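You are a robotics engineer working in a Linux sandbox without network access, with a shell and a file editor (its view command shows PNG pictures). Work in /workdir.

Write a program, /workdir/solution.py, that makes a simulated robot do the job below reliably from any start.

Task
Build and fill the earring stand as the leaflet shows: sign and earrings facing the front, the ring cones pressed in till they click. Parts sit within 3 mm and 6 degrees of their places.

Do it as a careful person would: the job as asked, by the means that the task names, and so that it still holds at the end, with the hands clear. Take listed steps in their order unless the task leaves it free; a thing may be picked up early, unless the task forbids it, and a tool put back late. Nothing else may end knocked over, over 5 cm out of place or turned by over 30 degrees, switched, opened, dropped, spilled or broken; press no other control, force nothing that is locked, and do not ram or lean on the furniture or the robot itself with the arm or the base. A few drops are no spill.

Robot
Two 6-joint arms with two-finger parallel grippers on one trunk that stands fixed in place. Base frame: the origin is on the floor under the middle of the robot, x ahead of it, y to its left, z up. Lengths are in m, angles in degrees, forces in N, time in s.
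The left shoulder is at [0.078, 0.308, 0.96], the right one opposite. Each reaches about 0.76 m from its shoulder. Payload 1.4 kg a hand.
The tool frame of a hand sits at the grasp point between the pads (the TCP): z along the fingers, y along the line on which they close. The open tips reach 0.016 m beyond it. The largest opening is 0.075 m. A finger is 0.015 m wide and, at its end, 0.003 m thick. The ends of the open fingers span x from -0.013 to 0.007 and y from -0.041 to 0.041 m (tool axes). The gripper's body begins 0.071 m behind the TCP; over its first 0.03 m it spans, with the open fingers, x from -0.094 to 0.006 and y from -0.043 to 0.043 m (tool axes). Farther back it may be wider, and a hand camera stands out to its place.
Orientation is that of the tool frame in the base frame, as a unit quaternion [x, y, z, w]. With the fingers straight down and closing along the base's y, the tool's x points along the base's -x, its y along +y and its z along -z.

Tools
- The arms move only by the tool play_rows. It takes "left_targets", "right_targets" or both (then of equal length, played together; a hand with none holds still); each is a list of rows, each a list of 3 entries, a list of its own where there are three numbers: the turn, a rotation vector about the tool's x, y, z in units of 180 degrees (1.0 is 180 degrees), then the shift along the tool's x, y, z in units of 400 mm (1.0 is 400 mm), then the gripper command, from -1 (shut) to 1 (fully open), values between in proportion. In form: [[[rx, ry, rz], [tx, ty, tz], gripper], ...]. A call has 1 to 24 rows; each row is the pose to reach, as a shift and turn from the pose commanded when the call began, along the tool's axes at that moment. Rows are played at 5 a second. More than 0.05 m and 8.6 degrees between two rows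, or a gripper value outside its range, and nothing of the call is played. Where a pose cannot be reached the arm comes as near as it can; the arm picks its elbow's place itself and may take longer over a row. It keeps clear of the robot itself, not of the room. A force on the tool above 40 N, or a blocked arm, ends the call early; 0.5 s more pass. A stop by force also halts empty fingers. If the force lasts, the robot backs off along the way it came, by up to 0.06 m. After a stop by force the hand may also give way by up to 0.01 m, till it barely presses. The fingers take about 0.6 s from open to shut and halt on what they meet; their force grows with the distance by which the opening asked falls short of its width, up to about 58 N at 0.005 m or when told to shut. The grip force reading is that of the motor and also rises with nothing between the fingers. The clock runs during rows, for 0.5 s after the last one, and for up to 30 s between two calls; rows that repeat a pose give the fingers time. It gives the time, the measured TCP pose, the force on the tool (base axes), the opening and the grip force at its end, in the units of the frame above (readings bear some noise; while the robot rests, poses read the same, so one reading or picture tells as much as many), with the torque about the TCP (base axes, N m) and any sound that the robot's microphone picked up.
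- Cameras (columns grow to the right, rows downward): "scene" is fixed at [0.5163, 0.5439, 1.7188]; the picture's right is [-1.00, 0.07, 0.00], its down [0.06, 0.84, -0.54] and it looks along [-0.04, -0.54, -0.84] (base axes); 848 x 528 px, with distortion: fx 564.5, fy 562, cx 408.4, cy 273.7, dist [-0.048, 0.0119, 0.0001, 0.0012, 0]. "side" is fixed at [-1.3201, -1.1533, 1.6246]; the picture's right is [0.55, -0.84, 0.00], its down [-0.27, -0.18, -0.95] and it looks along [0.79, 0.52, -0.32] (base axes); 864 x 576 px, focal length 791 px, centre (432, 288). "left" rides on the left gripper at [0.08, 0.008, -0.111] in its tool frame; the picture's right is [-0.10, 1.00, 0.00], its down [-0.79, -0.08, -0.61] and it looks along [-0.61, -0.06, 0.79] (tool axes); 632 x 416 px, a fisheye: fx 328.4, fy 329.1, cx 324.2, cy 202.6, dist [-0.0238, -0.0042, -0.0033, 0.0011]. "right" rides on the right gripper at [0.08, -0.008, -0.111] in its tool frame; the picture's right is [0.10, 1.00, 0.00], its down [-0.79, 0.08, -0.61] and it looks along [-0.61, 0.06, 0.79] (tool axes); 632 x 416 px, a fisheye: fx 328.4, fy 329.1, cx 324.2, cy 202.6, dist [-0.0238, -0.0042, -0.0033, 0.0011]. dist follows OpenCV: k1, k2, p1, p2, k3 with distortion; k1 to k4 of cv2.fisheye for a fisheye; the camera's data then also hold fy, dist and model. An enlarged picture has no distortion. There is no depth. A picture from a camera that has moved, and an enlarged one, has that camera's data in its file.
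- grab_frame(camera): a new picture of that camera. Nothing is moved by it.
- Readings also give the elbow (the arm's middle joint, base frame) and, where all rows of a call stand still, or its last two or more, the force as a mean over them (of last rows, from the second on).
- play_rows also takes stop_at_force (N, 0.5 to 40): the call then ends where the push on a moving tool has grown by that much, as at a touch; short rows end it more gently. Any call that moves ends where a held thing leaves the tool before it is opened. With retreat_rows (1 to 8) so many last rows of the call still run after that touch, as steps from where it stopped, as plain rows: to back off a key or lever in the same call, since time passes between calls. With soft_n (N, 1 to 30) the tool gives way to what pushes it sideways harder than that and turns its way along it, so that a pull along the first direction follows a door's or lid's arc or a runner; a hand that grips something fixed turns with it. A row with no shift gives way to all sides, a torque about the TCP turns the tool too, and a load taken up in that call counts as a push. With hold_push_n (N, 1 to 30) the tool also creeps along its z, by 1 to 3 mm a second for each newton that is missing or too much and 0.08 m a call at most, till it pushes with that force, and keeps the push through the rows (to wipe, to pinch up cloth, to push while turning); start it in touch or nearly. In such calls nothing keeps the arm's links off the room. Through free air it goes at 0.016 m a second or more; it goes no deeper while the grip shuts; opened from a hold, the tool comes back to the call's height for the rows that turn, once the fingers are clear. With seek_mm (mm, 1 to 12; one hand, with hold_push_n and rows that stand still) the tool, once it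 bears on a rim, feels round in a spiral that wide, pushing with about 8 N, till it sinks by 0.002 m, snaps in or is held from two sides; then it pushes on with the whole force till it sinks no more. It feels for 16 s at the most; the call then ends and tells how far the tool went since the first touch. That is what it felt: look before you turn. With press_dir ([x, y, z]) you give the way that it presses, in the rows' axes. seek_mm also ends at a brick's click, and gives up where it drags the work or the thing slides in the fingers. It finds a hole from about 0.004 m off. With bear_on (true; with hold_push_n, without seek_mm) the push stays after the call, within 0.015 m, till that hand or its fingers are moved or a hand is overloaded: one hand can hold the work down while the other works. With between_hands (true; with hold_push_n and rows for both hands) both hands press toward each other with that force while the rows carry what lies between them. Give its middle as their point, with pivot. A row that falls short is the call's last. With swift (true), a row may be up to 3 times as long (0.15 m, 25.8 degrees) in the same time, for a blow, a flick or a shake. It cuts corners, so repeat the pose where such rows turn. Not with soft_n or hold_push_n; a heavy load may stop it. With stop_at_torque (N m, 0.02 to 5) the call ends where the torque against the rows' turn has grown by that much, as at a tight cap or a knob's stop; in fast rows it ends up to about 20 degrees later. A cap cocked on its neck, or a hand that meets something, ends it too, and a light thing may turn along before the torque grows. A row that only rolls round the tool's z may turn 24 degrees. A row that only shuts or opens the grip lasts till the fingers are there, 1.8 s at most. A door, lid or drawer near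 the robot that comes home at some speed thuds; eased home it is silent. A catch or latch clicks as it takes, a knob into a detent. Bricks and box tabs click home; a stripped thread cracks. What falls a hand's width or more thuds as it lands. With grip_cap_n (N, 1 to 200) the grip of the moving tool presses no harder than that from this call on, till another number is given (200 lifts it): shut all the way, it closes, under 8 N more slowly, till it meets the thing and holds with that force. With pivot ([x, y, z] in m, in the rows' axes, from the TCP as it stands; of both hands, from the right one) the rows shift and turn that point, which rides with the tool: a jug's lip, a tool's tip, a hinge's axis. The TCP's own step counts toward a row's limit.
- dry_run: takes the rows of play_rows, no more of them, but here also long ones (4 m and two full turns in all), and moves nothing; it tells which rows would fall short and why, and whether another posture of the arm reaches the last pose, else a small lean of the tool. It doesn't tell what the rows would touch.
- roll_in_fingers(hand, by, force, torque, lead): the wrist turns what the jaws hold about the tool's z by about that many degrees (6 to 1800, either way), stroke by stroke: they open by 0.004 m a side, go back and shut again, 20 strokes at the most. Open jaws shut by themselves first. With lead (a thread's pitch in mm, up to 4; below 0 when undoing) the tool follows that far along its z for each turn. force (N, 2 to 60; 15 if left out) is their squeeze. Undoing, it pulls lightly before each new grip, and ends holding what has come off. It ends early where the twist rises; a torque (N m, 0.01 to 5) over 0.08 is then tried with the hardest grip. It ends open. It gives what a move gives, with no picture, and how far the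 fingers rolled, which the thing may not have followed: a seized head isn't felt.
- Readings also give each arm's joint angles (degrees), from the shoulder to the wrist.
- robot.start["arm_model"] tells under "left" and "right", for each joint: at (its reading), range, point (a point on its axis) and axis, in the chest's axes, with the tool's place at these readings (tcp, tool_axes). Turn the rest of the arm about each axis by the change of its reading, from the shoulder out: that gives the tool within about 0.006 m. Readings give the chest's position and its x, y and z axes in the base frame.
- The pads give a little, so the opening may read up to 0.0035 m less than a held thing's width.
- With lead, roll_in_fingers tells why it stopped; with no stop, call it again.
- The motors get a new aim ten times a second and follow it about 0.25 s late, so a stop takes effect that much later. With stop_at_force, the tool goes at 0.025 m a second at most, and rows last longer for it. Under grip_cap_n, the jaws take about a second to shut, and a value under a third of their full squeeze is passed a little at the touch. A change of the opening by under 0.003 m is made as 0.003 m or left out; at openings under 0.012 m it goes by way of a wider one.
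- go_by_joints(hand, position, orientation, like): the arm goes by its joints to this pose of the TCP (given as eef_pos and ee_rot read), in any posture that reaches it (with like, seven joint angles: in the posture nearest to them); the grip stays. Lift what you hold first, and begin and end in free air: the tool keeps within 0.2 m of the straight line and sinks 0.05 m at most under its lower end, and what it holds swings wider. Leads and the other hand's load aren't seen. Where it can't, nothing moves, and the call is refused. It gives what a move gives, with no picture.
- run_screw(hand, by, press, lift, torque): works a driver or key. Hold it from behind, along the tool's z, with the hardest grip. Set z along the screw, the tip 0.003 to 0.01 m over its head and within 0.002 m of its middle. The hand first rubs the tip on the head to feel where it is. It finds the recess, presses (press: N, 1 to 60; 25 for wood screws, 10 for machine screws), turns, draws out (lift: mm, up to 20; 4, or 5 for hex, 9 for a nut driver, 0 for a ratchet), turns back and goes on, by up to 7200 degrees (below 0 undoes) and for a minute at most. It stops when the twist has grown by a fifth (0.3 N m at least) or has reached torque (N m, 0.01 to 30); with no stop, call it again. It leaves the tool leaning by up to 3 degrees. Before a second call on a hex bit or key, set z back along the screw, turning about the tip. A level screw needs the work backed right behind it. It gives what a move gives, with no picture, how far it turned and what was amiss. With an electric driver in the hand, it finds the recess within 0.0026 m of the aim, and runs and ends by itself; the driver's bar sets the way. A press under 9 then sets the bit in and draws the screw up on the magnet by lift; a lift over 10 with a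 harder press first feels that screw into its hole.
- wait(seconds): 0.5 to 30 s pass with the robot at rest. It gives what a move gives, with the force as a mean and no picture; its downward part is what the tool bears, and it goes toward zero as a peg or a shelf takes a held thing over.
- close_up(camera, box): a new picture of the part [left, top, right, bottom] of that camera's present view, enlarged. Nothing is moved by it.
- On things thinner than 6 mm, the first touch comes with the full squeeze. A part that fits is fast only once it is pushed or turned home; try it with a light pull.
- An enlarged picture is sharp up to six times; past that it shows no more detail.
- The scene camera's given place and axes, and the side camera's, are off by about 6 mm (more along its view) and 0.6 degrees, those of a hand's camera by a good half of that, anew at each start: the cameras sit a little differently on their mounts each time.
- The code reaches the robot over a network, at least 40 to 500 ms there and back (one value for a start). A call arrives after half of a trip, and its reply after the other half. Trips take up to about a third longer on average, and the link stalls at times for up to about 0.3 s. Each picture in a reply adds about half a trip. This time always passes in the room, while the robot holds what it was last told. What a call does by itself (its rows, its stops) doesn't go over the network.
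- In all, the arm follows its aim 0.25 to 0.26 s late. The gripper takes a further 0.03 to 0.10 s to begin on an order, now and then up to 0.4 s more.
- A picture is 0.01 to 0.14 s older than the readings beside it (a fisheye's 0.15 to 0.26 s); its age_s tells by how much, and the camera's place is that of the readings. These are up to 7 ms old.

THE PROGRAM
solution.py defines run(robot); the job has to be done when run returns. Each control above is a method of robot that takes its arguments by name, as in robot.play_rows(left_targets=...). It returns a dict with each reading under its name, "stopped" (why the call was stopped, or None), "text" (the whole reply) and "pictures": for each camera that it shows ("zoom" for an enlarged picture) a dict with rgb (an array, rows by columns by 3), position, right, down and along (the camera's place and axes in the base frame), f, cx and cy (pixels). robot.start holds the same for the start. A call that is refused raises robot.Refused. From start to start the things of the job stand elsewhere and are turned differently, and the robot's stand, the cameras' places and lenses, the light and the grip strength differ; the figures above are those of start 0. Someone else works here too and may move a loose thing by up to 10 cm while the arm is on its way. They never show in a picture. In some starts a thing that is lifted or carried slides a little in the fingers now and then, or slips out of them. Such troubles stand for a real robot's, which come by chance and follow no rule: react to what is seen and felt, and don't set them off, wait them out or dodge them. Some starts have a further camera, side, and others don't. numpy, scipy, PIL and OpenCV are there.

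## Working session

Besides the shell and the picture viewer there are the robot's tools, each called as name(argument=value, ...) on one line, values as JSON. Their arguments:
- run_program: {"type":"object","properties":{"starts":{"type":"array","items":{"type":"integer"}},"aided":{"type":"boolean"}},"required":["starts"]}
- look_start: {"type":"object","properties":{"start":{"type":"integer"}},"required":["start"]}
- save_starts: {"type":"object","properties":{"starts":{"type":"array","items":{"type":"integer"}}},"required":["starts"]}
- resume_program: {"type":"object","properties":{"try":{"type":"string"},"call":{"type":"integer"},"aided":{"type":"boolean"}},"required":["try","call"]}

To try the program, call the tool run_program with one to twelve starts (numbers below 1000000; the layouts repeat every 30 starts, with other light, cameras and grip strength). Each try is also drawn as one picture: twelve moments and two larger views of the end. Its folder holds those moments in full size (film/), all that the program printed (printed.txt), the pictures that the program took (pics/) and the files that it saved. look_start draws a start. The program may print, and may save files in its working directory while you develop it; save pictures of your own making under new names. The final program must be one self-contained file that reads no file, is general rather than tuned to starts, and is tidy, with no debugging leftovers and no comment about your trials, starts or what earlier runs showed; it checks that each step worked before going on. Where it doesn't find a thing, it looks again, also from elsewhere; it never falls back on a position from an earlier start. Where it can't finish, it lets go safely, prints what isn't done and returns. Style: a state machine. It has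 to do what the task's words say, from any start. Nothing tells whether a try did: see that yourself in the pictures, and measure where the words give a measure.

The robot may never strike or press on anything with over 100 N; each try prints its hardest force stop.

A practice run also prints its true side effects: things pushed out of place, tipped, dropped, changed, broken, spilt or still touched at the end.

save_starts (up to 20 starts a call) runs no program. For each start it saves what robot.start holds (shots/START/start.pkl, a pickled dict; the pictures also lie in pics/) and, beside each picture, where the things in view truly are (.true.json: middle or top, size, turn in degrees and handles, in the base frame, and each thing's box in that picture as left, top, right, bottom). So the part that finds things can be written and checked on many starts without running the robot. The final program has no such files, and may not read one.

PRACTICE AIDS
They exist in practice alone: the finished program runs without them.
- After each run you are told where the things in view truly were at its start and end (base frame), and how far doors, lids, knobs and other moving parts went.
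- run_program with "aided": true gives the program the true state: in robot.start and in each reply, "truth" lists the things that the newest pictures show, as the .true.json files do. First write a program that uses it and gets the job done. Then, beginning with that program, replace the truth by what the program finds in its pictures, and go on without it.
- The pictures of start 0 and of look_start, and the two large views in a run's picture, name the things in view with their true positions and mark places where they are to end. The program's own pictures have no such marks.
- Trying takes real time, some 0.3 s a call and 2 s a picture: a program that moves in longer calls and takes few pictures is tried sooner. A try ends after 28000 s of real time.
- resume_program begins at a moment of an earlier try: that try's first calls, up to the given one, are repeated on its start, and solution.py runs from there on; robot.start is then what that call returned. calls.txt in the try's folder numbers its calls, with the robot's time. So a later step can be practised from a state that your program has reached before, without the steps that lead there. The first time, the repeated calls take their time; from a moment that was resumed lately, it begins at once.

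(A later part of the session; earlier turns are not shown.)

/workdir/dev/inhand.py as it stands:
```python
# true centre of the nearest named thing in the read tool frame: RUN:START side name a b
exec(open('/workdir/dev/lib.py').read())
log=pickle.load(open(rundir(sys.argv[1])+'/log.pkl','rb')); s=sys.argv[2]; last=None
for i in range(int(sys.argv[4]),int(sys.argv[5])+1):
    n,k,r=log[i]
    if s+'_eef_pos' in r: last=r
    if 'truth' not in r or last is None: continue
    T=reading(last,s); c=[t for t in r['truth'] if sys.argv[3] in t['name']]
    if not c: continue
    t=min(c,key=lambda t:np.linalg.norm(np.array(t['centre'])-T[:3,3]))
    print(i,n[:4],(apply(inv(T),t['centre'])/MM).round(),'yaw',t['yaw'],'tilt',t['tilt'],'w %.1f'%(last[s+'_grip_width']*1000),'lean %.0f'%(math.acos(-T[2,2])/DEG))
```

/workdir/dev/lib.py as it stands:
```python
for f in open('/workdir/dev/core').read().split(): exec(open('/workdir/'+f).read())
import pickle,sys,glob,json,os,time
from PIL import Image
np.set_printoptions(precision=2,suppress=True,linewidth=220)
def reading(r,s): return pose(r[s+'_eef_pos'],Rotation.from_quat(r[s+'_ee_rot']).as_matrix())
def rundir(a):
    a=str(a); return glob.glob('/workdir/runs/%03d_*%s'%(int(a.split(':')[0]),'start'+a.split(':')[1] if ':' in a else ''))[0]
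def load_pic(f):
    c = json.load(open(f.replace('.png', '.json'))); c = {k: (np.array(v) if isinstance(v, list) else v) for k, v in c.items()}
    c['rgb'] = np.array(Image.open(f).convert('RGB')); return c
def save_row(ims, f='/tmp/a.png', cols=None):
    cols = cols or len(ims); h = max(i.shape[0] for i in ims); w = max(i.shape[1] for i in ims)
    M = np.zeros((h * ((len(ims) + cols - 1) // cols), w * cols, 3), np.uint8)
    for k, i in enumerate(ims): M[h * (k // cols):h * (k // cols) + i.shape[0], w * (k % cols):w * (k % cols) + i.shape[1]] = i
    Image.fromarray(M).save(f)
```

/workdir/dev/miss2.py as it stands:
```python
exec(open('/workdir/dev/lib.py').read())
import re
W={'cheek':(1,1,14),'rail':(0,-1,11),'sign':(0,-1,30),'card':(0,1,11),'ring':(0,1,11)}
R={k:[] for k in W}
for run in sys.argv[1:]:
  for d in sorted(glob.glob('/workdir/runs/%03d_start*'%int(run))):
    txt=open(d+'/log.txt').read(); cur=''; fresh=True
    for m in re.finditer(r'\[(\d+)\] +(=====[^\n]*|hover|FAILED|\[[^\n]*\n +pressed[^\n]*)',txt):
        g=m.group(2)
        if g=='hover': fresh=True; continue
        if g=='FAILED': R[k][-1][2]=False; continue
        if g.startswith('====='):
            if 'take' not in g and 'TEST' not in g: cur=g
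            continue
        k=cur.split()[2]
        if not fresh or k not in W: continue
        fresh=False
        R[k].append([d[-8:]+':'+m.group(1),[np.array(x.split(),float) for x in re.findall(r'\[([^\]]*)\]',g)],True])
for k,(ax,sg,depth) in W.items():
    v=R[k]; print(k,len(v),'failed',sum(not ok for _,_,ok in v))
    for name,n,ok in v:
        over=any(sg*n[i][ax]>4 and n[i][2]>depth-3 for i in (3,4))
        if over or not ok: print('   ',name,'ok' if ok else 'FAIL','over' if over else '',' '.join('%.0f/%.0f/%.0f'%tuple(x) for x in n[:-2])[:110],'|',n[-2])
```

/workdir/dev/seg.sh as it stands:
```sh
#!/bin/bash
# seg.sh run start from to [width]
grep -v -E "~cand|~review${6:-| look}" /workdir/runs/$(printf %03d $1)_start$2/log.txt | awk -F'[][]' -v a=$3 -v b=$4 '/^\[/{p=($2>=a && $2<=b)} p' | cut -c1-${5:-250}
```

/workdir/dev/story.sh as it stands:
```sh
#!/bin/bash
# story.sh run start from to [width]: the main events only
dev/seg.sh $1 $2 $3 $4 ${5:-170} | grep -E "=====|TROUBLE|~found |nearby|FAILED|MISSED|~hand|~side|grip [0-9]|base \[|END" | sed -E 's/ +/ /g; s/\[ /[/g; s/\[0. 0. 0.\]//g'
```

run_program(starts=[198,199,200,201,202,203,204,205,206,207,208,209], aided=true)

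```text
start 198: the program ran to its end; ended at 1576 s after 911 calls; force stops 0; side effects: none; picture: runs/033_start198/film.png
truly, at the start (base frame, m): stepped cheek middle [0.488, 0.14, 0.843], turned -90.0 degrees; stepped cheek middle [0.488, 0.195, 0.843], turned -90.0 degrees; slotted card rail middle [0.32, 0.215, 0.763], turned -90.0 degrees; slotted card rail middle [0.302, -0.109, 0.763], turned 85.0 degrees; slotted card rail middle [0.482, -0.484, 0.748], turned -9.0 degrees; earring sign middle [0.475, 0.305, 0.777], turned 0.0 degrees; red earring card middle [0.422, -0.389, 0.783], turned -90.0 degrees; blue earring card middle [0.422, -0.317, 0.783], turned -90.0 degrees; green earring card middle [0.422, -0.245, 0.783], turned -90.0 degrees; green earring card middle [0.477, -0.245, 0.783], turned -90.0 degrees; red earring card middle [0.477, -0.389, 0.783], turned -90.0 degrees; blue earring card middle [0.477, -0.317, 0.783], turned -90.0 degrees; blue earring card middle [0.532, -0.317, 0.783], turned -90.0 degrees; green earring card middle [0.532, -0.245, 0.783], turned -90.0 degrees; red earring card middle [0.532, -0.389, 0.783], turned -90.0 degrees; ring cone middle [0.455, 0.25, 0.787], turned -90.0 degrees
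truly, at the end (base frame, m): stepped cheek middle [0.449, -0.115, 0.847], turned -90.0 degrees; stepped cheek middle [0.45, 0.081, 0.847], turned -90.0 degrees; slotted card rail middle [0.435, -0.017, 0.822], turned -90.0 degrees; slotted card rail middle [0.473, -0.017, 0.85], turned -90.0 degrees; slotted card rail middle [0.397, -0.017, 0.794], turned 90.0 degrees; earring sign middle [0.505, -0.017, 0.928], turned -91.0 degrees; red earring card middle [0.468, -0.079, 0.878], turned -90.0 degrees; blue earring card middle [0.469, 0.045, 0.878], turned -90.0 degrees; green earring card middle [0.469, -0.017, 0.878], turned -90.0 degrees; green earring card middle [0.431, 0.044, 0.85], turned -90.0 degrees; red earring card middle [0.431, -0.017, 0.85], turned -90.0 degrees; blue earring card middle [0.431, -0.08, 0.85], turned -90.0 degrees; blue earring card middle [0.393, -0.018, 0.822], turned -90.0 degrees; green earring card middle [0.393, -0.08, 0.822], turned -90.0 degrees; red earring card middle [0.393, 0.045, 0.822], turned -90.0 degrees; ring cone middle [0.356, -0.101, 0.792], turned -90.0 degrees
The earring stand is built and filled.

start 199: the program ran to its end; ended at 1731 s after 1072 calls; force stops 0; side effects: none; picture: runs/033_start199/film.png
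truly, at the start (base frame, m): stepped cheek middle [0.538, 0.29, 0.843], turned -90.0 degrees; stepped cheek middle [0.538, 0.345, 0.843], turned -90.0 degrees; slotted card rail middle [0.327, 0.34, 0.763], turned -83.0 degrees; slotted card rail middle [0.375, 0.1, 0.763], turned -90.0 degrees; slotted card rail middle [0.407, -0.224, 0.763], turned -72.0 degrees; earring sign middle [0.525, 0.455, 0.777], turned 0.0 degrees; red earring card middle [0.472, -0.239, 0.783], turned -90.0 degrees; blue earring card middle [0.472, -0.167, 0.783], turned -90.0 degrees; green earring card middle [0.472, -0.095, 0.783], turned -90.0 degrees; green earring card middle [0.527, -0.095, 0.783], turned -90.0 degrees; red earring card middle [0.527, -0.239, 0.783], turned -90.0 degrees; blue earring card middle [0.527, -0.167, 0.783], turned -90.0 degrees; blue earring card middle [0.582, -0.167, 0.783], turned -90.0 degrees; green earring card middle [0.582, -0.095, 0.783], turned -90.0 degrees; red earring card middle [0.582, -0.239, 0.783], turned -90.0 degrees; ring cone middle [0.505, 0.4, 0.787], turned -90.0 degrees
truly, at the end (base frame, m): stepped cheek middle [0.446, -0.01, 0.847], turned -90.0 degrees; stepped cheek middle [0.444, 0.186, 0.847], turned -89.0 degrees; slotted card rail middle [0.392, 0.087, 0.794], turned -90.0 degrees; slotted card rail middle [0.468, 0.088, 0.85], turned 90.0 degrees; slotted card rail middle [0.43, 0.088, 0.822], turned -90.0 degrees; earring sign middle [0.501, 0.088, 0.928], turned -90.0 degrees; red earring card middle [0.464, 0.027, 0.878], turned -90.0 degrees; blue earring card middle [0.464, 0.151, 0.878], turned -90.0 degrees; green earring card middle [0.464, 0.089, 0.878], turned -90.0 degrees; green earring card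 middle [0.426, 0.15, 0.85], turned -90.0 degrees; red earring card middle [0.426, 0.087, 0.85], turned -90.0 degrees; blue earring card middle [0.427, 0.025, 0.85], turned -90.0 degrees; blue earring card middle [0.389, 0.086, 0.822], turned -90.0 degrees; green earring card middle [0.389, 0.025, 0.822], turned -90.0 degrees; red earring card middle [0.388, 0.148, 0.822], turned -90.0 degrees; ring cone middle [0.352, 0.002, 0.792], turned -90.0 degrees
The earring stand is built and filled.

start 200: the program ran to its end; ended at 1486 s after 883 calls; force stops 0; side effects: none; picture: runs/033_start200/film.png
truly, at the start (base frame, m): stepped cheek middle [0.538, 0.09, 0.843], turned -90.0 degrees; stepped cheek middle [0.538, 0.145, 0.843], turned -90.0 degrees; slotted card rail middle [0.37, 0.165, 0.763], turned -90.0 degrees; slotted card rail middle [0.354, -0.15, 0.763], turned -118.0 degrees; slotted card rail middle [0.43, -0.502, 0.763], turned 98.0 degrees; earring sign middle [0.525, 0.255, 0.777], turned 0.0 degrees; red earring card middle [0.472, -0.439, 0.783], turned -90.0 degrees; blue earring card middle [0.472, -0.367, 0.783], turned -90.0 degrees; green earring card middle [0.472, -0.295, 0.783], turned -90.0 degrees; green earring card middle [0.527, -0.295, 0.783], turned -90.0 degrees; red earring card middle [0.527, -0.439, 0.783], turned -90.0 degrees; blue earring card middle [0.527, -0.367, 0.783], turned -90.0 degrees; blue earring card middle [0.582, -0.367, 0.783], turned -90.0 degrees; green earring card middle [0.582, -0.295, 0.783], turned -90.0 degrees; red earring card middle [0.582, -0.439, 0.783], turned -90.0 degrees; ring cone middle [0.505, 0.2, 0.787], turned -90.0 degrees
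truly, at the end (base frame, m): stepped cheek middle [0.44, -0.165, 0.847], turned -90.0 degrees; stepped cheek middle [0.44, 0.032, 0.847], turned -90.0 degrees; slotted card rail middle [0.425, -0.067, 0.822], turned -90.0 degrees; slotted card rail middle [0.463, -0.067, 0.85], turned -90.0 degrees; slotted card rail middle [0.387, -0.067, 0.794], turned -90.0 degrees; earring sign middle [0.496, -0.066, 0.928], turned -90.0 degrees; red earring card middle [0.46, -0.129, 0.878], turned -90.0 degrees; blue earring card middle [0.459, -0.005, 0.878], turned -90.0 degrees; green earring card middle [0.46, -0.067, 0.878], turned -90.0 degrees; green earring card middle [0.421, -0.005, 0.85], turned -90.0 degrees; red earring card middle [0.422, -0.067, 0.85], turned -90.0 degrees; blue earring card middle [0.422, -0.129, 0.85], turned -90.0 degrees; blue earring card middle [0.384, -0.067, 0.822], turned -90.0 degrees; green earring card middle [0.384, -0.129, 0.822], turned -90.0 degrees; red earring card middle [0.384, -0.006, 0.822], turned -90.0 degrees; ring cone middle [0.347, -0.152, 0.792], turned -90.0 degrees
The earring stand is built and filled.

start 201: the program ran to its end; ended at 1830 s after 891 calls; force stops 0; side effects: none; picture: runs/033_start201/film.png
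truly, at the start (base frame, m): stepped cheek middle [0.538, 0.19, 0.843], turned -90.0 degrees; stepped cheek middle [0.538, 0.245, 0.843], turned -90.0 degrees; slotted card rail middle [0.37, 0.265, 0.763], turned -90.0 degrees; slotted card rail middle [0.375, 0.0, 0.763], turned -90.0 degrees; slotted card rail middle [0.405, -0.426, 0.748], turned -175.0 degrees; earring sign middle [0.525, 0.355, 0.777], turned 0.0 degrees; red earring card middle [0.472, -0.339, 0.783], turned -90.0 degrees; blue earring card middle [0.472, -0.267, 0.783], turned -90.0 degrees; green earring card middle [0.472, -0.195, 0.783], turned -90.0 degrees; green earring card middle [0.527, -0.195, 0.783], turned -90.0 degrees; red earring card middle [0.527, -0.339, 0.783], turned -90.0 degrees; blue earring card middle [0.527, -0.267, 0.783], turned -90.0 degrees; blue earring card middle [0.582, -0.267, 0.783], turned -90.0 degrees; green earring card middle [0.582, -0.195, 0.783], turned -90.0 degrees; red earring card middle [0.582, -0.339, 0.783], turned -90.0 degrees; ring cone middle [0.505, 0.3, 0.787], turned -90.0 degrees
truly, at the end (base frame, m): stepped cheek middle [0.448, -0.082, 0.847], turned -90.0 degrees; stepped cheek middle [0.448, 0.114, 0.847], turned -90.0 degrees; slotted card rail middle [0.433, 0.016, 0.822], turned -90.0 degrees; slotted card rail middle [0.471, 0.016, 0.85], turned 90.0 degrees; slotted card rail middle [0.395, 0.016, 0.794], turned -90.0 degrees; earring sign middle [0.504, 0.016, 0.928], turned -90.0 degrees; red earring card middle [0.467, -0.047, 0.878], turned -90.0 degrees; blue earring card middle [0.468, 0.077, 0.878], turned -90.0 degrees; green earring card middle [0.468, 0.015, 0.878], turned -90.0 degrees; green earring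 card middle [0.43, 0.078, 0.85], turned -90.0 degrees; red earring card middle [0.43, 0.015, 0.85], turned -90.0 degrees; blue earring card middle [0.429, -0.047, 0.85], turned -90.0 degrees; blue earring card middle [0.392, 0.015, 0.822], turned -90.0 degrees; green earring card middle [0.394, -0.046, 0.822], turned -90.0 degrees; red earring card middle [0.392, 0.077, 0.822], turned -90.0 degrees; ring cone middle [0.354, -0.069, 0.792], turned -90.0 degrees
The earring stand is built and filled.

start 202: the program ran to its end; ended at 1773 s after 1016 calls; force stops 0; side effects: none; picture: runs/033_start202/film.png
truly, at the start (base frame, m): stepped cheek middle [0.538, 0.09, 0.843], turned -90.0 degrees; stepped cheek middle [0.538, 0.145, 0.843], turned -90.0 degrees; slotted card rail middle [0.342, 0.157, 0.763], turned 93.0 degrees; slotted card rail middle [0.375, -0.1, 0.763], turned -90.0 degrees; slotted card rail middle [0.385, -0.365, 0.763], turned -90.0 degrees; earring sign middle [0.525, 0.255, 0.777], turned 0.0 degrees; red earring card middle [0.472, -0.439, 0.783], turned -90.0 degrees; blue earring card middle [0.472, -0.367, 0.783], turned -90.0 degrees; green earring card middle [0.472, -0.295, 0.783], turned -90.0 degrees; green earring card middle [0.527, -0.295, 0.783], turned -90.0 degrees; red earring card middle [0.527, -0.439, 0.783], turned -90.0 degrees; blue earring card middle [0.527, -0.367, 0.783], turned -90.0 degrees; blue earring card middle [0.582, -0.367, 0.783], turned -90.0 degrees; green earring card middle [0.582, -0.295, 0.783], turned -90.0 degrees; red earring card middle [0.582, -0.439, 0.783], turned -90.0 degrees; ring cone middle [0.505, 0.2, 0.787], turned -90.0 degrees
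truly, at the end (base frame, m): stepped cheek middle [0.446, -0.165, 0.847], turned -90.0 degrees; stepped cheek middle [0.445, 0.031, 0.847], turned -90.0 degrees; slotted card rail middle [0.393, -0.068, 0.794], turned 90.0 degrees; slotted card rail middle [0.469, -0.067, 0.85], turned 90.0 degrees; slotted card rail middle [0.431, -0.067, 0.822], turned -90.0 degrees; earring sign middle [0.501, -0.067, 0.928], turned -90.0 degrees; red earring card middle [0.465, -0.129, 0.878], turned -90.0 degrees; blue earring card middle [0.465, -0.006, 0.878], turned -90.0 degrees; green earring card middle [0.465, -0.068, 0.878], turned -90.0 degrees; green earring card middle [0.427, -0.006, 0.85], turned -90.0 degrees; red earring card middle [0.427, -0.068, 0.85], turned -90.0 degrees; blue earring card middle [0.428, -0.13, 0.85], turned -90.0 degrees; blue earring card middle [0.389, -0.068, 0.822], turned -90.0 degrees; green earring card middle [0.392, -0.13, 0.822], turned -90.0 degrees; red earring card middle [0.389, -0.005, 0.822], turned -90.0 degrees; ring cone middle [0.353, -0.152, 0.792], turned -90.0 degrees
fit_in: the left arm fell short: stopped in row 8 (left hand): the held thing left the tool; the commanded pose is now the measured one
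The earring stand is built and filled.

start 203: the program ran to its end; ended at 1509 s after 853 calls; force stops 0; side effects: none; picture: runs/033_start203/film.png
truly, at the start (base frame, m): stepped cheek middle [0.538, 0.19, 0.843], turned -90.0 degrees; stepped cheek middle [0.538, 0.245, 0.843], turned -90.0 degrees; slotted card rail middle [0.389, 0.182, 0.763], turned 79.0 degrees; slotted card rail middle [0.37, -0.117, 0.763], turned -107.0 degrees; slotted card rail middle [0.44, -0.413, 0.759], turned -170.0 degrees; earring sign middle [0.525, 0.355, 0.777], turned 0.0 degrees; red earring card middle [0.472, -0.339, 0.783], turned -90.0 degrees; blue earring card middle [0.472, -0.267, 0.783], turned -90.0 degrees; green earring card middle [0.472, -0.195, 0.783], turned -90.0 degrees; green earring card middle [0.527, -0.195, 0.783], turned -90.0 degrees; red earring card middle [0.527, -0.339, 0.783], turned -90.0 degrees; blue earring card middle [0.527, -0.267, 0.783], turned -90.0 degrees; blue earring card middle [0.582, -0.267, 0.783], turned -90.0 degrees; green earring card middle [0.582, -0.195, 0.783], turned -90.0 degrees; red earring card middle [0.582, -0.339, 0.783], turned -90.0 degrees; ring cone middle [0.505, 0.3, 0.787], turned -90.0 degrees
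truly, at the end (base frame, m): stepped cheek middle [0.446, -0.073, 0.847], turned -90.0 degrees; stepped cheek middle [0.447, 0.123, 0.847], turned -90.0 degrees; slotted card rail middle [0.432, 0.025, 0.822], turned -90.0 degrees; slotted card rail middle [0.469, 0.025, 0.85], turned -90.0 degrees; slotted card rail middle [0.394, 0.025, 0.794], turned -90.0 degrees; earring sign middle [0.502, 0.025, 0.928], turned -90.0 degrees; red earring card middle [0.465, -0.036, 0.878], turned -90.0 degrees; blue earring card middle [0.466, 0.087, 0.878], turned -90.0 degrees; green earring card middle [0.465, 0.025, 0.878], turned -90.0 degrees; green earring card middle [0.428, 0.087, 0.85], turned -90.0 degrees; red earring card middle [0.428, 0.025, 0.85], turned -90.0 degrees; blue earring card middle [0.428, -0.037, 0.85], turned -90.0 degrees; blue earring card middle [0.391, 0.025, 0.822], turned -90.0 degrees; green earring card middle [0.389, -0.037, 0.822], turned -90.0 degrees; red earring card middle [0.39, 0.087, 0.822], turned -90.0 degrees; ring cone middle [0.352, -0.059, 0.792], turned -90.0 degrees
fetch: the rail lies otherwise than it did
fetch: the card has slid in the fingers
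The earring stand is built and filled.

start 204: the program ran to its end; ended at 1435 s after 875 calls; force stops 0; side effects: none; picture: runs/033_start204/film.png
truly, at the start (base frame, m): stepped cheek middle [0.438, 0.14, 0.843], turned -90.0 degrees; stepped cheek middle [0.438, 0.195, 0.843], turned -90.0 degrees; slotted card rail middle [0.27, 0.215, 0.763], turned -90.0 degrees; slotted card rail middle [0.275, -0.05, 0.763], turned -90.0 degrees; slotted card rail middle [0.422, -0.482, 0.751], turned 7.0 degrees; earring sign middle [0.425, 0.305, 0.777], turned 0.0 degrees; red earring card middle [0.372, -0.389, 0.783], turned -90.0 degrees; blue earring card middle [0.372, -0.317, 0.783], turned -90.0 degrees; green earring card middle [0.372, -0.245, 0.783], turned -90.0 degrees; green earring card middle [0.427, -0.245, 0.783], turned -90.0 degrees; red earring card middle [0.427, -0.389, 0.783], turned -90.0 degrees; blue earring card middle [0.427, -0.317, 0.783], turned -90.0 degrees; blue earring card middle [0.482, -0.317, 0.783], turned -90.0 degrees; green earring card middle [0.482, -0.245, 0.783], turned -90.0 degrees; red earring card middle [0.482, -0.389, 0.783], turned -90.0 degrees; ring cone middle [0.405, 0.25, 0.787], turned -90.0 degrees
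truly, at the end (base frame, m): stepped cheek middle [0.449, -0.148, 0.847], turned -90.0 degrees; stepped cheek middle [0.449, 0.048, 0.847], turned -90.0 degrees; slotted card rail middle [0.434, -0.05, 0.822], turned -90.0 degrees; slotted card rail middle [0.472, -0.05, 0.85], turned -90.0 degrees; slotted card rail middle [0.396, -0.05, 0.794], turned 90.0 degrees; earring sign middle [0.505, -0.05, 0.928], turned -90.0 degrees; red earring card middle [0.469, -0.112, 0.878], turned -90.0 degrees; blue earring card middle [0.469, 0.012, 0.878], turned -90.0 degrees; green earring card middle [0.469, -0.05, 0.878], turned -90.0 degrees; green earring card middle [0.431, 0.011, 0.85], turned -90.0 degrees; red earring card middle [0.431, -0.05, 0.85], turned -90.0 degrees; blue earring card middle [0.431, -0.112, 0.85], turned -90.0 degrees; blue earring card middle [0.393, -0.05, 0.822], turned -90.0 degrees; green earring card middle [0.393, -0.113, 0.822], turned -90.0 degrees; red earring card middle [0.393, 0.011, 0.822], turned -90.0 degrees; ring cone middle [0.356, -0.134, 0.792], turned -90.0 degrees
The earring stand is built and filled.

start 205: the program ran to its end; ended at 1738 s after 993 calls; force stops 0; side effects: none; picture: runs/033_start205/film.png
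truly, at the start (base frame, m): stepped cheek middle [0.538, 0.19, 0.843], turned -90.0 degrees; stepped cheek middle [0.538, 0.245, 0.843], turned -90.0 degrees; slotted card rail middle [0.37, 0.265, 0.763], turned -90.0 degrees; slotted card rail middle [0.375, 0.0, 0.763], turned -90.0 degrees; slotted card rail middle [0.477, -0.415, 0.759], turned -13.0 degrees; earring sign middle [0.525, 0.355, 0.777], turned 0.0 degrees; red earring card middle [0.472, -0.339, 0.783], turned -90.0 degrees; blue earring card middle [0.472, -0.267, 0.783], turned -90.0 degrees; green earring card middle [0.472, -0.195, 0.783], turned -90.0 degrees; green earring card middle [0.527, -0.195, 0.783], turned -90.0 degrees; red earring card middle [0.527, -0.339, 0.783], turned -90.0 degrees; blue earring card middle [0.527, -0.267, 0.783], turned -90.0 degrees; blue earring card middle [0.582, -0.267, 0.783], turned -90.0 degrees; green earring card middle [0.582, -0.195, 0.783], turned -90.0 degrees; red earring card middle [0.582, -0.339, 0.783], turned -90.0 degrees; ring cone middle [0.505, 0.3, 0.787], turned -90.0 degrees
truly, at the end (base frame, m): stepped cheek middle [0.442, -0.081, 0.847], turned -90.0 degrees; stepped cheek middle [0.442, 0.115, 0.847], turned -90.0 degrees; slotted card rail middle [0.427, 0.017, 0.822], turned -90.0 degrees; slotted card rail middle [0.465, 0.017, 0.85], turned -90.0 degrees; slotted card rail middle [0.389, 0.016, 0.794], turned 90.0 degrees; earring sign middle [0.498, 0.017, 0.928], turned -90.0 degrees; red earring card middle [0.462, -0.046, 0.878], turned -90.0 degrees; blue earring card middle [0.461, 0.079, 0.878], turned -90.0 degrees; green earring card middle [0.462, 0.017, 0.878], turned -90.0 degrees; green earring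 card middle [0.423, 0.078, 0.85], turned -90.0 degrees; red earring card middle [0.424, 0.016, 0.85], turned -90.0 degrees; blue earring card middle [0.424, -0.046, 0.85], turned -90.0 degrees; blue earring card middle [0.386, 0.016, 0.822], turned -90.0 degrees; green earring card middle [0.386, -0.046, 0.822], turned -90.0 degrees; red earring card middle [0.385, 0.078, 0.822], turned -90.0 degrees; ring cone middle [0.349, -0.069, 0.792], turned -90.0 degrees
fetch: the left arm fell short: stopped in row 6 (left hand): the held thing left the tool; the commanded pose is now the measured one
fetch: the card has slid in the fingers
The earring stand is built and filled.

start 206: the program ran to its end; ended at 1404 s after 879 calls; force stops 0; side effects: none; picture: runs/033_start206/film.png
truly, at the start (base frame, m): stepped cheek middle [0.538, 0.24, 0.843], turned -90.0 degrees; stepped cheek middle [0.538, 0.295, 0.843], turned -90.0 degrees; slotted card rail middle [0.369, 0.388, 0.763], turned 92.0 degrees; slotted card rail middle [0.375, 0.05, 0.763], turned -90.0 degrees; slotted card rail middle [0.385, -0.215, 0.763], turned -90.0 degrees; earring sign middle [0.525, 0.405, 0.777], turned 0.0 degrees; red earring card middle [0.472, -0.289, 0.783], turned -90.0 degrees; blue earring card middle [0.472, -0.217, 0.783], turned -90.0 degrees; green earring card middle [0.472, -0.145, 0.783], turned -90.0 degrees; green earring card middle [0.527, -0.145, 0.783], turned -90.0 degrees; red earring card middle [0.527, -0.289, 0.783], turned -90.0 degrees; blue earring card middle [0.527, -0.217, 0.783], turned -90.0 degrees; blue earring card middle [0.582, -0.217, 0.783], turned -90.0 degrees; green earring card middle [0.582, -0.145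, 0.783], turned -90.0 degrees; red earring card middle [0.582, -0.289, 0.783], turned -90.0 degrees; ring cone middle [0.505, 0.35, 0.787], turned -90.0 degrees
truly, at the end (base frame, m): stepped cheek middle [0.448, -0.055, 0.847], turned -89.0 degrees; stepped cheek middle [0.445, 0.141, 0.847], turned -89.0 degrees; slotted card rail middle [0.394, 0.042, 0.794], turned 91.0 degrees; slotted card rail middle [0.47, 0.043, 0.85], turned -89.0 degrees; slotted card rail middle [0.432, 0.043, 0.822], turned -89.0 degrees; earring sign middle [0.502, 0.044, 0.928], turned -89.0 degrees; red earring card middle [0.467, -0.019, 0.878], turned -89.0 degrees; blue earring card middle [0.465, 0.106, 0.878], turned -89.0 degrees; green earring card middle [0.466, 0.043, 0.878], turned -89.0 degrees; green earring card middle [0.427, 0.104, 0.85], turned -89.0 degrees; red earring card middle [0.428, 0.043, 0.85], turned -89.0 degrees; blue earring card middle [0.429, -0.02, 0.85], turned -89.0 degrees; blue earring card middle [0.39, 0.041, 0.822], turned -89.0 degrees; green earring card middle [0.391, -0.021, 0.822], turned -89.0 degrees; red earring card middle [0.389, 0.103, 0.822], turned -89.0 degrees; ring cone middle [0.354, -0.044, 0.792], turned -89.0 degrees
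The earring stand is built and filled.

start 207: the program ran to its end; ended at 1527 s after 872 calls; force stops 0; side effects: none; picture: runs/033_start207/film.png
truly, at the start (base frame, m): stepped cheek middle [0.488, 0.14, 0.843], turned -90.0 degrees; stepped cheek middle [0.488, 0.195, 0.843], turned -90.0 degrees; slotted card rail middle [0.32, 0.215, 0.763], turned -90.0 degrees; slotted card rail middle [0.312, -0.066, 0.763], turned 106.0 degrees; slotted card rail middle [0.394, -0.464, 0.751], turned -178.0 degrees; earring sign middle [0.475, 0.305, 0.777], turned 0.0 degrees; red earring card middle [0.422, -0.389, 0.783], turned -90.0 degrees; blue earring card middle [0.422, -0.317, 0.783], turned -90.0 degrees; green earring card middle [0.422, -0.245, 0.783], turned -90.0 degrees; green earring card middle [0.477, -0.245, 0.783], turned -90.0 degrees; red earring card middle [0.477, -0.389, 0.783], turned -90.0 degrees; blue earring card middle [0.477, -0.317, 0.783], turned -90.0 degrees; blue earring card middle [0.532, -0.317, 0.783], turned -90.0 degrees; green earring card middle [0.532, -0.245, 0.783], turned -90.0 degrees; red earring card middle [0.532, -0.389, 0.783], turned -90.0 degrees; ring cone middle [0.455, 0.25, 0.787], turned -90.0 degrees
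truly, at the end (base frame, m): stepped cheek middle [0.443, -0.116, 0.847], turned -89.0 degrees; stepped cheek middle [0.44, 0.08, 0.847], turned -89.0 degrees; slotted card rail middle [0.427, -0.018, 0.822], turned -89.0 degrees; slotted card rail middle [0.465, -0.017, 0.85], turned 91.0 degrees; slotted card rail middle [0.389, -0.019, 0.794], turned -89.0 degrees; earring sign middle [0.497, -0.016, 0.928], turned -89.0 degrees; red earring card middle [0.462, -0.08, 0.878], turned -89.0 degrees; blue earring card middle [0.46, 0.044, 0.878], turned -89.0 degrees; green earring card middle [0.461, -0.018, 0.878], turned -89.0 degrees; green earring card middle [0.422, 0.043, 0.85], turned -89.0 degrees; red earring card middle [0.423, -0.019, 0.85], turned -89.0 degrees; blue earring card middle [0.424, -0.081, 0.85], turned -89.0 degrees; blue earring card middle [0.385, -0.019, 0.822], turned -89.0 degrees; green earring card middle [0.386, -0.081, 0.822], turned -89.0 degrees; red earring card middle [0.384, 0.043, 0.822], turned -89.0 degrees; ring cone middle [0.349, -0.104, 0.792], turned -89.0 degrees
fetch: the rail lies otherwise than it did
The earring stand is built and filled.

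start 208: the program ran to its end; ended at 1456 s after 835 calls; force stops 0; side effects: none; picture: runs/033_start208/film.png
truly, at the start (base frame, m): stepped cheek middle [0.538, 0.14, 0.843], turned -90.0 degrees; stepped cheek middle [0.538, 0.195, 0.843], turned -90.0 degrees; slotted card rail middle [0.337, 0.252, 0.763], turned 64.0 degrees; slotted card rail middle [0.35, -0.149, 0.763], turned 86.0 degrees; slotted card rail middle [0.397, -0.355, 0.763], turned 85.0 degrees; earring sign middle [0.525, 0.305, 0.777], turned 0.0 degrees; red earring card middle [0.472, -0.389, 0.783], turned -90.0 degrees; blue earring card middle [0.472, -0.317, 0.783], turned -90.0 degrees; green earring card middle [0.472, -0.245, 0.783], turned -90.0 degrees; green earring card middle [0.527, -0.245, 0.783], turned -90.0 degrees; red earring card middle [0.527, -0.389, 0.783], turned -90.0 degrees; blue earring card middle [0.527, -0.317, 0.783], turned -90.0 degrees; blue earring card middle [0.582, -0.317, 0.783], turned -90.0 degrees; green earring card middle [0.582, -0.245, 0.783], turned -90.0 degrees; red earring card middle [0.582, -0.389, 0.783], turned -90.0 degrees; ring cone middle [0.505, 0.25, 0.787], turned -90.0 degrees
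truly, at the end (base frame, m): stepped cheek middle [0.44, -0.118, 0.847], turned -90.0 degrees; stepped cheek middle [0.439, 0.078, 0.847], turned -90.0 degrees; slotted card rail middle [0.387, -0.021, 0.794], turned -90.0 degrees; slotted card rail middle [0.463, -0.02, 0.85], turned -90.0 degrees; slotted card rail middle [0.425, -0.02, 0.822], turned -90.0 degrees; earring sign middle [0.496, -0.019, 0.928], turned -90.0 degrees; red earring card middle [0.46, -0.082, 0.878], turned -90.0 degrees; blue earring card middle [0.459, 0.043, 0.878], turned -90.0 degrees; green earring card middle [0.459, -0.02, 0.878], turned -90.0 degrees; green earring card middle [0.421, 0.041, 0.85], turned -90.0 degrees; red earring card middle [0.421, -0.021, 0.85], turned -90.0 degrees; blue earring card middle [0.422, -0.083, 0.85], turned -90.0 degrees; blue earring card middle [0.386, -0.021, 0.822], turned -90.0 degrees; green earring card middle [0.384, -0.083, 0.822], turned -90.0 degrees; red earring card middle [0.383, 0.041, 0.822], turned -90.0 degrees; ring cone middle [0.347, -0.105, 0.792], turned -89.0 degrees
The earring stand is built and filled.

start 209: the program ran to its end; ended at 1489 s after 878 calls; force stops 0; side effects: none; picture: runs/033_start209/film.png
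truly, at the start (base frame, m): stepped cheek middle [0.538, 0.19, 0.843], turned -90.0 degrees; stepped cheek middle [0.538, 0.245, 0.843], turned -90.0 degrees; slotted card rail middle [0.37, 0.265, 0.763], turned -90.0 degrees; slotted card rail middle [0.375, 0.0, 0.763], turned -90.0 degrees; slotted card rail middle [0.433, -0.425, 0.748], turned 4.0 degrees; earring sign middle [0.525, 0.355, 0.777], turned 0.0 degrees; red earring card middle [0.472, -0.339, 0.783], turned -90.0 degrees; blue earring card middle [0.472, -0.267, 0.783], turned -90.0 degrees; green earring card middle [0.472, -0.195, 0.783], turned -90.0 degrees; green earring card middle [0.527, -0.195, 0.783], turned -90.0 degrees; red earring card middle [0.527, -0.339, 0.783], turned -90.0 degrees; blue earring card middle [0.527, -0.267, 0.783], turned -90.0 degrees; blue earring card middle [0.582, -0.267, 0.783], turned -90.0 degrees; green earring card middle [0.582, -0.195, 0.783], turned -90.0 degrees; red earring card middle [0.582, -0.339, 0.783], turned -90.0 degrees; ring cone middle [0.505, 0.3, 0.787], turned -90.0 degrees
truly, at the end (base frame, m): stepped cheek middle [0.447, -0.077, 0.847], turned -89.0 degrees; stepped cheek middle [0.445, 0.119, 0.847], turned -89.0 degrees; slotted card rail middle [0.431, 0.02, 0.822], turned -89.0 degrees; slotted card rail middle [0.469, 0.021, 0.85], turned -89.0 degrees; slotted card rail middle [0.393, 0.02, 0.794], turned 91.0 degrees; earring sign middle [0.502, 0.022, 0.928], turned -89.0 degrees; red earring card middle [0.466, -0.041, 0.878], turned -89.0 degrees; blue earring card middle [0.465, 0.083, 0.878], turned -89.0 degrees; green earring card middle [0.465, 0.021, 0.878], turned -89.0 degrees; green earring card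 middle [0.427, 0.082, 0.85], turned -89.0 degrees; red earring card middle [0.428, 0.02, 0.85], turned -89.0 degrees; blue earring card middle [0.429, -0.042, 0.85], turned -89.0 degrees; blue earring card middle [0.39, 0.019, 0.822], turned -89.0 degrees; green earring card middle [0.39, -0.043, 0.822], turned -89.0 degrees; red earring card middle [0.389, 0.081, 0.822], turned -89.0 degrees; ring cone middle [0.353, -0.065, 0.792], turned -89.0 degrees
fetch: the rail lies otherwise than it did
The earring stand is built and filled.
```

```bash
cd /workdir; python3 dev/miss2.py 33 | cut -c1-170; for s in 202 205 203; do echo "-- $s"; dev/story.sh 33 $s 0 2000 150 | grep -B2 -A5 -E "TROUBLE the (left|right|card)" | head -30; done
```

```text
cheek 25 failed 1
    start205:174 FAIL  -0/-8/22 -1/-6/22 -5/1/14 -5/2/12 -4/1/11 -1/0/12 3/0/12 4/1/12 2/-1/10 1/-2/8 | [ 4.  -1.   6.9]
rail 41 failed 5
    start199:306 FAIL  4/-4/10 2/-2/10 -2/-2/9 -3/-3/9 -1/-5/7 1/-2/8 -1/2/9 -0/6/9 -0/8/6 2/6/4 2/1/2 | [1.3 0.5 2.9]
    start199:394 FAIL  4/-3/9 2/-4/9 1/-4/9 -3/-4/8 -2/-4/6 0/-1/7 1/3/7 -1/6/2 0/4/2 -0/1/2 | [0.1 1.1 2.8]
    start200:367 ok over 1/-7/11 0/-6/11 -2/-6/10 -4/-6/11 -4/-6/5 -3/-3/5 -3/0/6 -3/4/1 -3/2/0 -2/-0/0 | [-0.1 -0.7  1.1]
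    start202:245 FAIL  5/-4/10 4/-4/10 2/-4/9 -4/-5/6 -2/-4/4 -1/-1/4 -1/5/4 -1/11/3 -1/12/2 -0/11/1 1/6/1 | [0.7 3.8 3.3]
    start202:448 FAIL  3/-3/10 2/-3/10 1/-3/10 -1/-3/10 -0/-5/7 0/-2/7 0/-0/8 0/6/7 -0/6/7 -0/5/6 1/1/2 | [0.6 0.1 3.4]
    start204:169 FAIL  3/-4/10 2/-3/10 1/-4/11 -4/-4/5 -2/-3/4 -2/-1/4 -2/5/4 -2/12/4 -2/13/4 -2/12/2 -0/6/2 | [0.8 4.8 3.1]
sign 14 failed 2
    start199:492 FAIL  5/-1/29 4/-3/29 1/-3/28 -11/-0/17 -10/-2/16 -6/2/16 -5/8/16 -3/12/15 -3/15/15 -2/16/15 -2/18/15 -2/20/15 -2/21 | [-1.3 -1.2 18. ]
    start204:367 FAIL  4/-1/29 1/-2/29 -8/2/20 -11/-3/17 -9/-4/16 -7/2/16 -5/7/16 -4/11/15 -4/13/15 -3/16/15 -3/18/15 -3/19/15 -3/22/ | [-2.  -0.5 16.5]
card 112 failed 4
    start199:570 FAIL over -4/1/11 -3/-0/11 -1/0/11 2/0/11 7/2/11 7/1/11 | [ 7.3  1.4 11.2]
    start199:590 FAIL over -2/1/11 -2/1/11 -2/0/11 -1/0/11 5/1/11 2/1/11 4/2/11 | [ 3.3  1.5 11.7]
    start199:897 FAIL over -3/-0/11 -2/-0/11 -2/-0/11 6/0/11 6/-1/11 | [ 6.  -0.6 11.1]
    start202:822 ok over -3/1/11 -2/0/11 -2/0/11 3/-0/11 6/2/10 2/0/10 2/-1/-0 | [ 0.1 -0.2  0.1]
    start205:852 FAIL over -4/0/11 -2/-0/10 -2/-0/11 3/0/11 7/1/10 7/-0/11 | [ 7.3 -0.4 10.8]
ring 24 failed 0
-- 202
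[350] ~nearby 106 rail 71.43 [427. 323. 751.] [1. -0. 90.] 
[358] grip 15.2 [-0.5 0.8 -1.3] [-0. 0. 0.2]
[364] TROUBLE the left arm fell short: stopped in row 8 (left hand): the held thing left the tool; the commanded pose is now the measured one [0. 0
[392] ~found rail 85.09 [429. 349. 747.] [-68. 68. 70.] 
[392] ===== plan rail left [0.98 -0.17 -0. ] [380. 0. 939.] [-12. -70. 11.]
[395] ~nearby 45 rail 0.00 [431. 349. 746.] [-68. 68. 70.] 
[400] grip 21.1 [-0.6 -1.2 -0.6] [-0.2 0.2 0.2]
[408] ===== take [0. 0.34 -0.94] [324. -42.4 953.5] [0. 0. 21.]
-- 205
[412] ===== fit_in sign left [0. -0.83 -0.56] [501.5 20.4 906. ] [0. 45. 36.]
[425] grip 4.1 [-2.1 0.2 -1.6] [0. -0.2 -0. ]
[427] TROUBLE the left arm fell short: stopped in row 6 (left hand): the held thing left the tool; the commanded pose is now the measured one [0. 0
[454] ~found sign 107.47 [527. 359. 777.] [-0. -1. 90.] 
[454] ===== fit_in sign left [0. -0.83 -0.56] [501.5 20.4 906. ] [0. 45. 36.]
[465] grip 4.1 [-2.1 -0. -1.2] [-0. -0.1 -0.2]
[500] ===== fit_in card right [0.77 0. -0.64] [470. -42.2 849. ] [-4. 0. 35.]
[510] grip 43.5 [-0.2 -1.6 -0.6] [0.1 -0.4 0.1]
--
[743] ===== fit_in card right [0.67 0. -0.74] [393.7 -41.5 793.5] [-4. 0. 35.]
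[752] grip 43.5 [0.4 -0.2 -2.7] [0.4 0. 0.5]
[757] TROUBLE the card has slid in the fingers  
[780] ===== fit_in card right [0.67 0. -0.74] [394. 20.8 793.4] [-4. 0. 35.]
[792] grip 43.5 [-0.5 0.2 -2.2] [0.1 -0. 0.4]
[823] ===== fit_in card right [0.67 0. -0.74] [394.3 82.2 793.6] [-4. 0. 35.]
[832] grip 43.5 [0.8 -0.6 -1.7] [0.2 -0. 0.5]
 pressed MISSED [7.3 -0.4 10.8] 
-- 203
[475] ===== fit_in card right [0.77 0. -0.64] [467.8 84.3 848.7] [-4. 0. 35.]
[484] grip 43.5 [-0.4 -0.5 0.2] [0. -0.2 0.2]
[489] TROUBLE the card has slid in the fingers  
[512] ===== fit_in card right [0.67 0. -0.74] [428.6 -40. 821.3] [-4. 0. 35.]
[526] grip 43.5 [0.6 -0.2 -1.4] [-0. -0.1 -0.1]
[556] ===== fit_in card right [0.67 0. -0.74] [429.2 21.6 821. ] [-4. 0. 35.]
[565] grip 43.5 [0.8 -0. -1.1] [-0. 0.1 0.1]
[593] ===== fit_in card right [0.67 0. -0.74] [428.4 83.6 821.1] [-4. 0. 35.]
```

```bash
cd /workdir && for f in $(grep -l -E "left the tool|slipped out" runs/0[12][0-9]_*/log.txt runs/03*/log.txt); do n=$(grep -n -E "left the tool|slipped out" $f | head -1 | cut -d: -f1); echo "$f | $(head -$n $f | grep '=====' | tail -1 | cut -c1-45) | $(head -$n $f | grep -E 'grip [0-9]' | tail -1 | cut -c1-18) | $(sed -n ${n}p $f | cut -c1-70) | $(grep END $f | cut -c1-40)"; done; ls -d runs/02[5-9]* runs/03[013]* | wc -l; grep -c "has slid" runs/02[5-9]*/log.txt runs/03[013]*/log.txt | grep -v ":0" | sed 's/runs.//; s/.log.txt//' | tr '\n' ' '
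```

```text
runs/026_start83/log.txt | [699]    ===== fit_in ring cone left [ 0.35 - | [711]    grip 24.2 | [712]    TROUBLE the left arm fell short: stopped in row 8 (left hand) | [846] END ['right ring cone', 'left ring
runs/026_start85/log.txt | [714]    ===== fit_in ring cone left [ 0.44   | [733]    grip 24.5 | [734]    TROUBLE the left arm fell short: stopped in row 7 (left hand) | [868] END ['right ring cone', 'left ring
runs/028_start107/log.txt | [18]    ===== park rail right [ 0.    0.34 -0 | [28]    grip 15.2  | [34]    TROUBLE the right arm fell short: stopped in row 9 (right hand | [889] END []
runs/028_start67/log.txt | [19]    ===== park rail right [ 0.   -0.34 -0 | [28]    grip 15.2  | [34]    TROUBLE the right arm fell short: stopped in row 12 (right han | [896] END []
runs/028_start70/log.txt | [308]    ===== plan rail left [ 0.98 -0.17 -0 | [321]    grip 21.1 | [327]    TROUBLE the left arm fell short: stopped in row 8 (left hand) | [934] END ['red card of the bottom row',
runs/028_start95/log.txt | [43]    ===== park rail left [ 0.   -0.34 -0. | [55]    grip 15.3  | [61]    TROUBLE the left arm fell short: stopped in row 11 (left hand) | [902] END []
runs/030_start159/log.txt | [127]    ===== fit_in rail right [ 0.    0.5  | [140]    grip 15.2 | [143]    TROUBLE the right arm fell short: stopped in row 4 (right han | [652] END ['top rail', 'red card of the 
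runs/033_start202/log.txt | [343]    ===== fit_in rail left [ 0.   -0.34  | [358]    grip 15.2 | [364]    TROUBLE the left arm fell short: stopped in row 8 (left hand) | [1016] END []
runs/033_start205/log.txt | [412]    ===== fit_in sign left [ 0.   -0.83  | [425]    grip 4.1  | [427]    TROUBLE the left arm fell short: stopped in row 6 (left hand) | [993] END []
80
026_start63:2 026_start67:3 026_start75:1 026_start83:1 028_start67:1 028_start70:1 028_start95:1 029_start121:1 029_start125:2 030_start151:2 030_start159:1 030_start160:1 030_start187:2 031_start134:2 031_start135:1 031_start146:1 031_start147:1 033_start203:1 033_start205:1 
```

```bash
cd /workdir && cat dev/truth.py; python3 dev/inhand.py 26:83 left cone 710 716; python3 dev/inhand.py 26:85 left cone 732 738;  python3 dev/inhand.py 33:205 left sign 424 430; python3 dev/inhand.py 33:202 left rail 357 366; python3 dev/inhand.py 30:159 right rail 139 145; python3 dev/inhand.py 28:95 left rail 54 63; python3 dev/inhand.py 28:67 right rail 27 36
```

```text
exec(open('/workdir/dev/lib.py').read())
log=pickle.load(open(rundir(sys.argv[1])+'/log.pkl','rb')); a,b=int(sys.argv[2]),int(sys.argv[3]); pat=sys.argv[4]; last=None
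for i,(n,kw,r) in enumerate(log):
    if a<=i<=b and 'truth' in r:
        s=' | '.join('%s %s y%.0f t%s'%(t['name'].split()[0],(np.array(t['centre'])*1000).round().astype(int),t['yaw'],t.get('tilt')) for t in r['truth'] if any(p in t['name'] for p in pat.split(',')))
        if s!=last: print(i,n,s)
        last=s
710 play [ 0. -1. -0.] yaw -90.0 tilt 0 w 36.0 lean 46
711 play [-1. -2. -0.] yaw -90.0 tilt 1 w 24.2 lean 46
712 play [ 54.   6. -10.] yaw 55.0 tilt 89 w 0.0 lean 47
713 play [ 54.   7. -11.] yaw 55.0 tilt 89 w 0.0 lean 47
714 play [ 54.   7. -10.] yaw 55.0 tilt 89 w 9.9 lean 47
715 play [ 54.   7. -10.] yaw 55.0 tilt 89 w 9.9 lean 47
716 play [-221. -109.  280.] yaw 55.0 tilt 89 w 9.9 lean 10
732 play [6. 0. 5.] yaw -90.0 tilt 0 w 36.0 lean 36
733 play [5. 1. 4.] yaw -90.0 tilt 2 w 24.5 lean 36
734 play [23.  3. 13.] yaw -104.0 tilt 19 w 0.0 lean 36
735 play [22.  3. 12.] yaw -104.0 tilt 19 w 0.0 lean 36
736 play [22.  1. 14.] yaw -107.0 tilt 17 w 10.1 lean 36
737 play [22.  1. 14.] yaw -107.0 tilt 17 w 10.1 lean 36
738 play [-214. -176.  279.] yaw -103.0 tilt 0 w 10.1 lean 13
424 play [-0. -4. 57.] yaw 0.0 tilt 0 w 21.1 lean 59
425 play [-1. -2. 56.] yaw 0.0 tilt 0 w 4.1 lean 59
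426 play [ 0. -3. 57.] yaw 0.0 tilt 2 w 4.1 lean 61
427 play [40. -4. 66.] yaw 0.0 tilt 1 w 0.0 lean 62
428 play [39. -4. 66.] yaw 0.0 tilt 0 w 0.0 lean 62
429 play [39. -4. 66.] yaw 0.0 tilt 0 w 10.0 lean 62
430 play [39. -4. 66.] yaw 0.0 tilt 0 w 10.0 lean 62
357 play [ 2. -1.  5.] yaw -180.0 tilt 0 w 28.1 lean 17
358 play [ 2. -0.  5.] yaw -180.0 tilt 0 w 15.2 lean 17
359 play [ 2. -1.  5.] yaw -180.0 tilt 0 w 15.2 lean 17
360 play [ 2. -1.  5.] yaw -180.0 tilt 1 w 15.2 lean 18
361 play [ 2. -1.  5.] yaw -180.0 tilt 1 w 15.2 lean 18
362 grab [ 2. -1.  5.] yaw -180.0 tilt 1 w 15.2 lean 18
363 clos [ 2. -1.  5.] yaw -180.0 tilt 1 w 15.2 lean 18
364 play [27. 24. 87.] yaw -180.0 tilt 90 w 0.0 lean 17
365 play [27. 24. 87.] yaw -180.0 tilt 90 w 0.0 lean 17
366 play [27. 24. 87.] yaw -180.0 tilt 90 w 9.9 lean 17
139 play [ 5. -1. 11.] yaw -90.0 tilt 0 w 28.2 lean 31
140 play [ 4. -1. 11.] yaw -90.0 tilt 0 w 15.2 lean 30
141 play [ 5. -2. 11.] yaw -90.0 tilt 0 w 15.2 lean 31
142 play [ 5. -2. 11.] yaw -90.0 tilt 0 w 15.2 lean 31
143 play [18. -0. 31.] yaw -90.0 tilt 0 w 0.0 lean 31
144 play [18. -0. 31.] yaw -90.0 tilt 0 w 0.0 lean 31
145 play [18. -0. 31.] yaw -90.0 tilt 0 w 0.0 lean 31
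54 play [ 4. -0. 10.] yaw -90.0 tilt 0 w 28.4 lean 21
55 play [4. 0. 9.] yaw -90.0 tilt 0 w 15.3 lean 21
56 play [ 4. -0. 10.] yaw -90.0 tilt 0 w 15.3 lean 21
57 play [ 3. -1.  9.] yaw -90.0 tilt 0 w 15.3 lean 21
58 play [ 3. -0. 10.] yaw -90.0 tilt 0 w 15.3 lean 21
59 grab [ 3. -0. 10.] yaw -90.0 tilt 0 w 15.3 lean 21
60 clos [ 3. -0. 10.] yaw -90.0 tilt 0 w 15.3 lean 21
61 play [ 17. -16. 111.] yaw -82.0 tilt 0 w 0.0 lean 19
62 play [ 17. -16. 111.] yaw -82.0 tilt 0 w 0.0 lean 19
63 play [ 17. -16. 111.] yaw -82.0 tilt 0 w 9.9 lean 19
27 play [13.  2. 10.] yaw -90.0 tilt 0 w 27.7 lean 22
28 play [13.  1.  9.] yaw -90.0 tilt 0 w 15.2 lean 22
29 play [13.  1. 10.] yaw -90.0 tilt 0 w 15.2 lean 22
30 play [14.  1. 10.] yaw -90.0 tilt 0 w 15.2 lean 22
31 play [13.  2. 11.] yaw -90.0 tilt 0 w 15.2 lean 22
32 grab [13.  2. 11.] yaw -90.0 tilt 0 w 15.2 lean 22
33 clos [13.  2. 11.] yaw -90.0 tilt 0 w 15.2 lean 22
34 play [ 35.   3. 102.] yaw -92.0 tilt 0 w 0.0 lean 20
35 play [ 35.   3. 102.] yaw -92.0 tilt 0 w 0.0 lean 20
36 play [ 35.   3. 102.] yaw -92.0 tilt 0 w 0.0 lean 20
```

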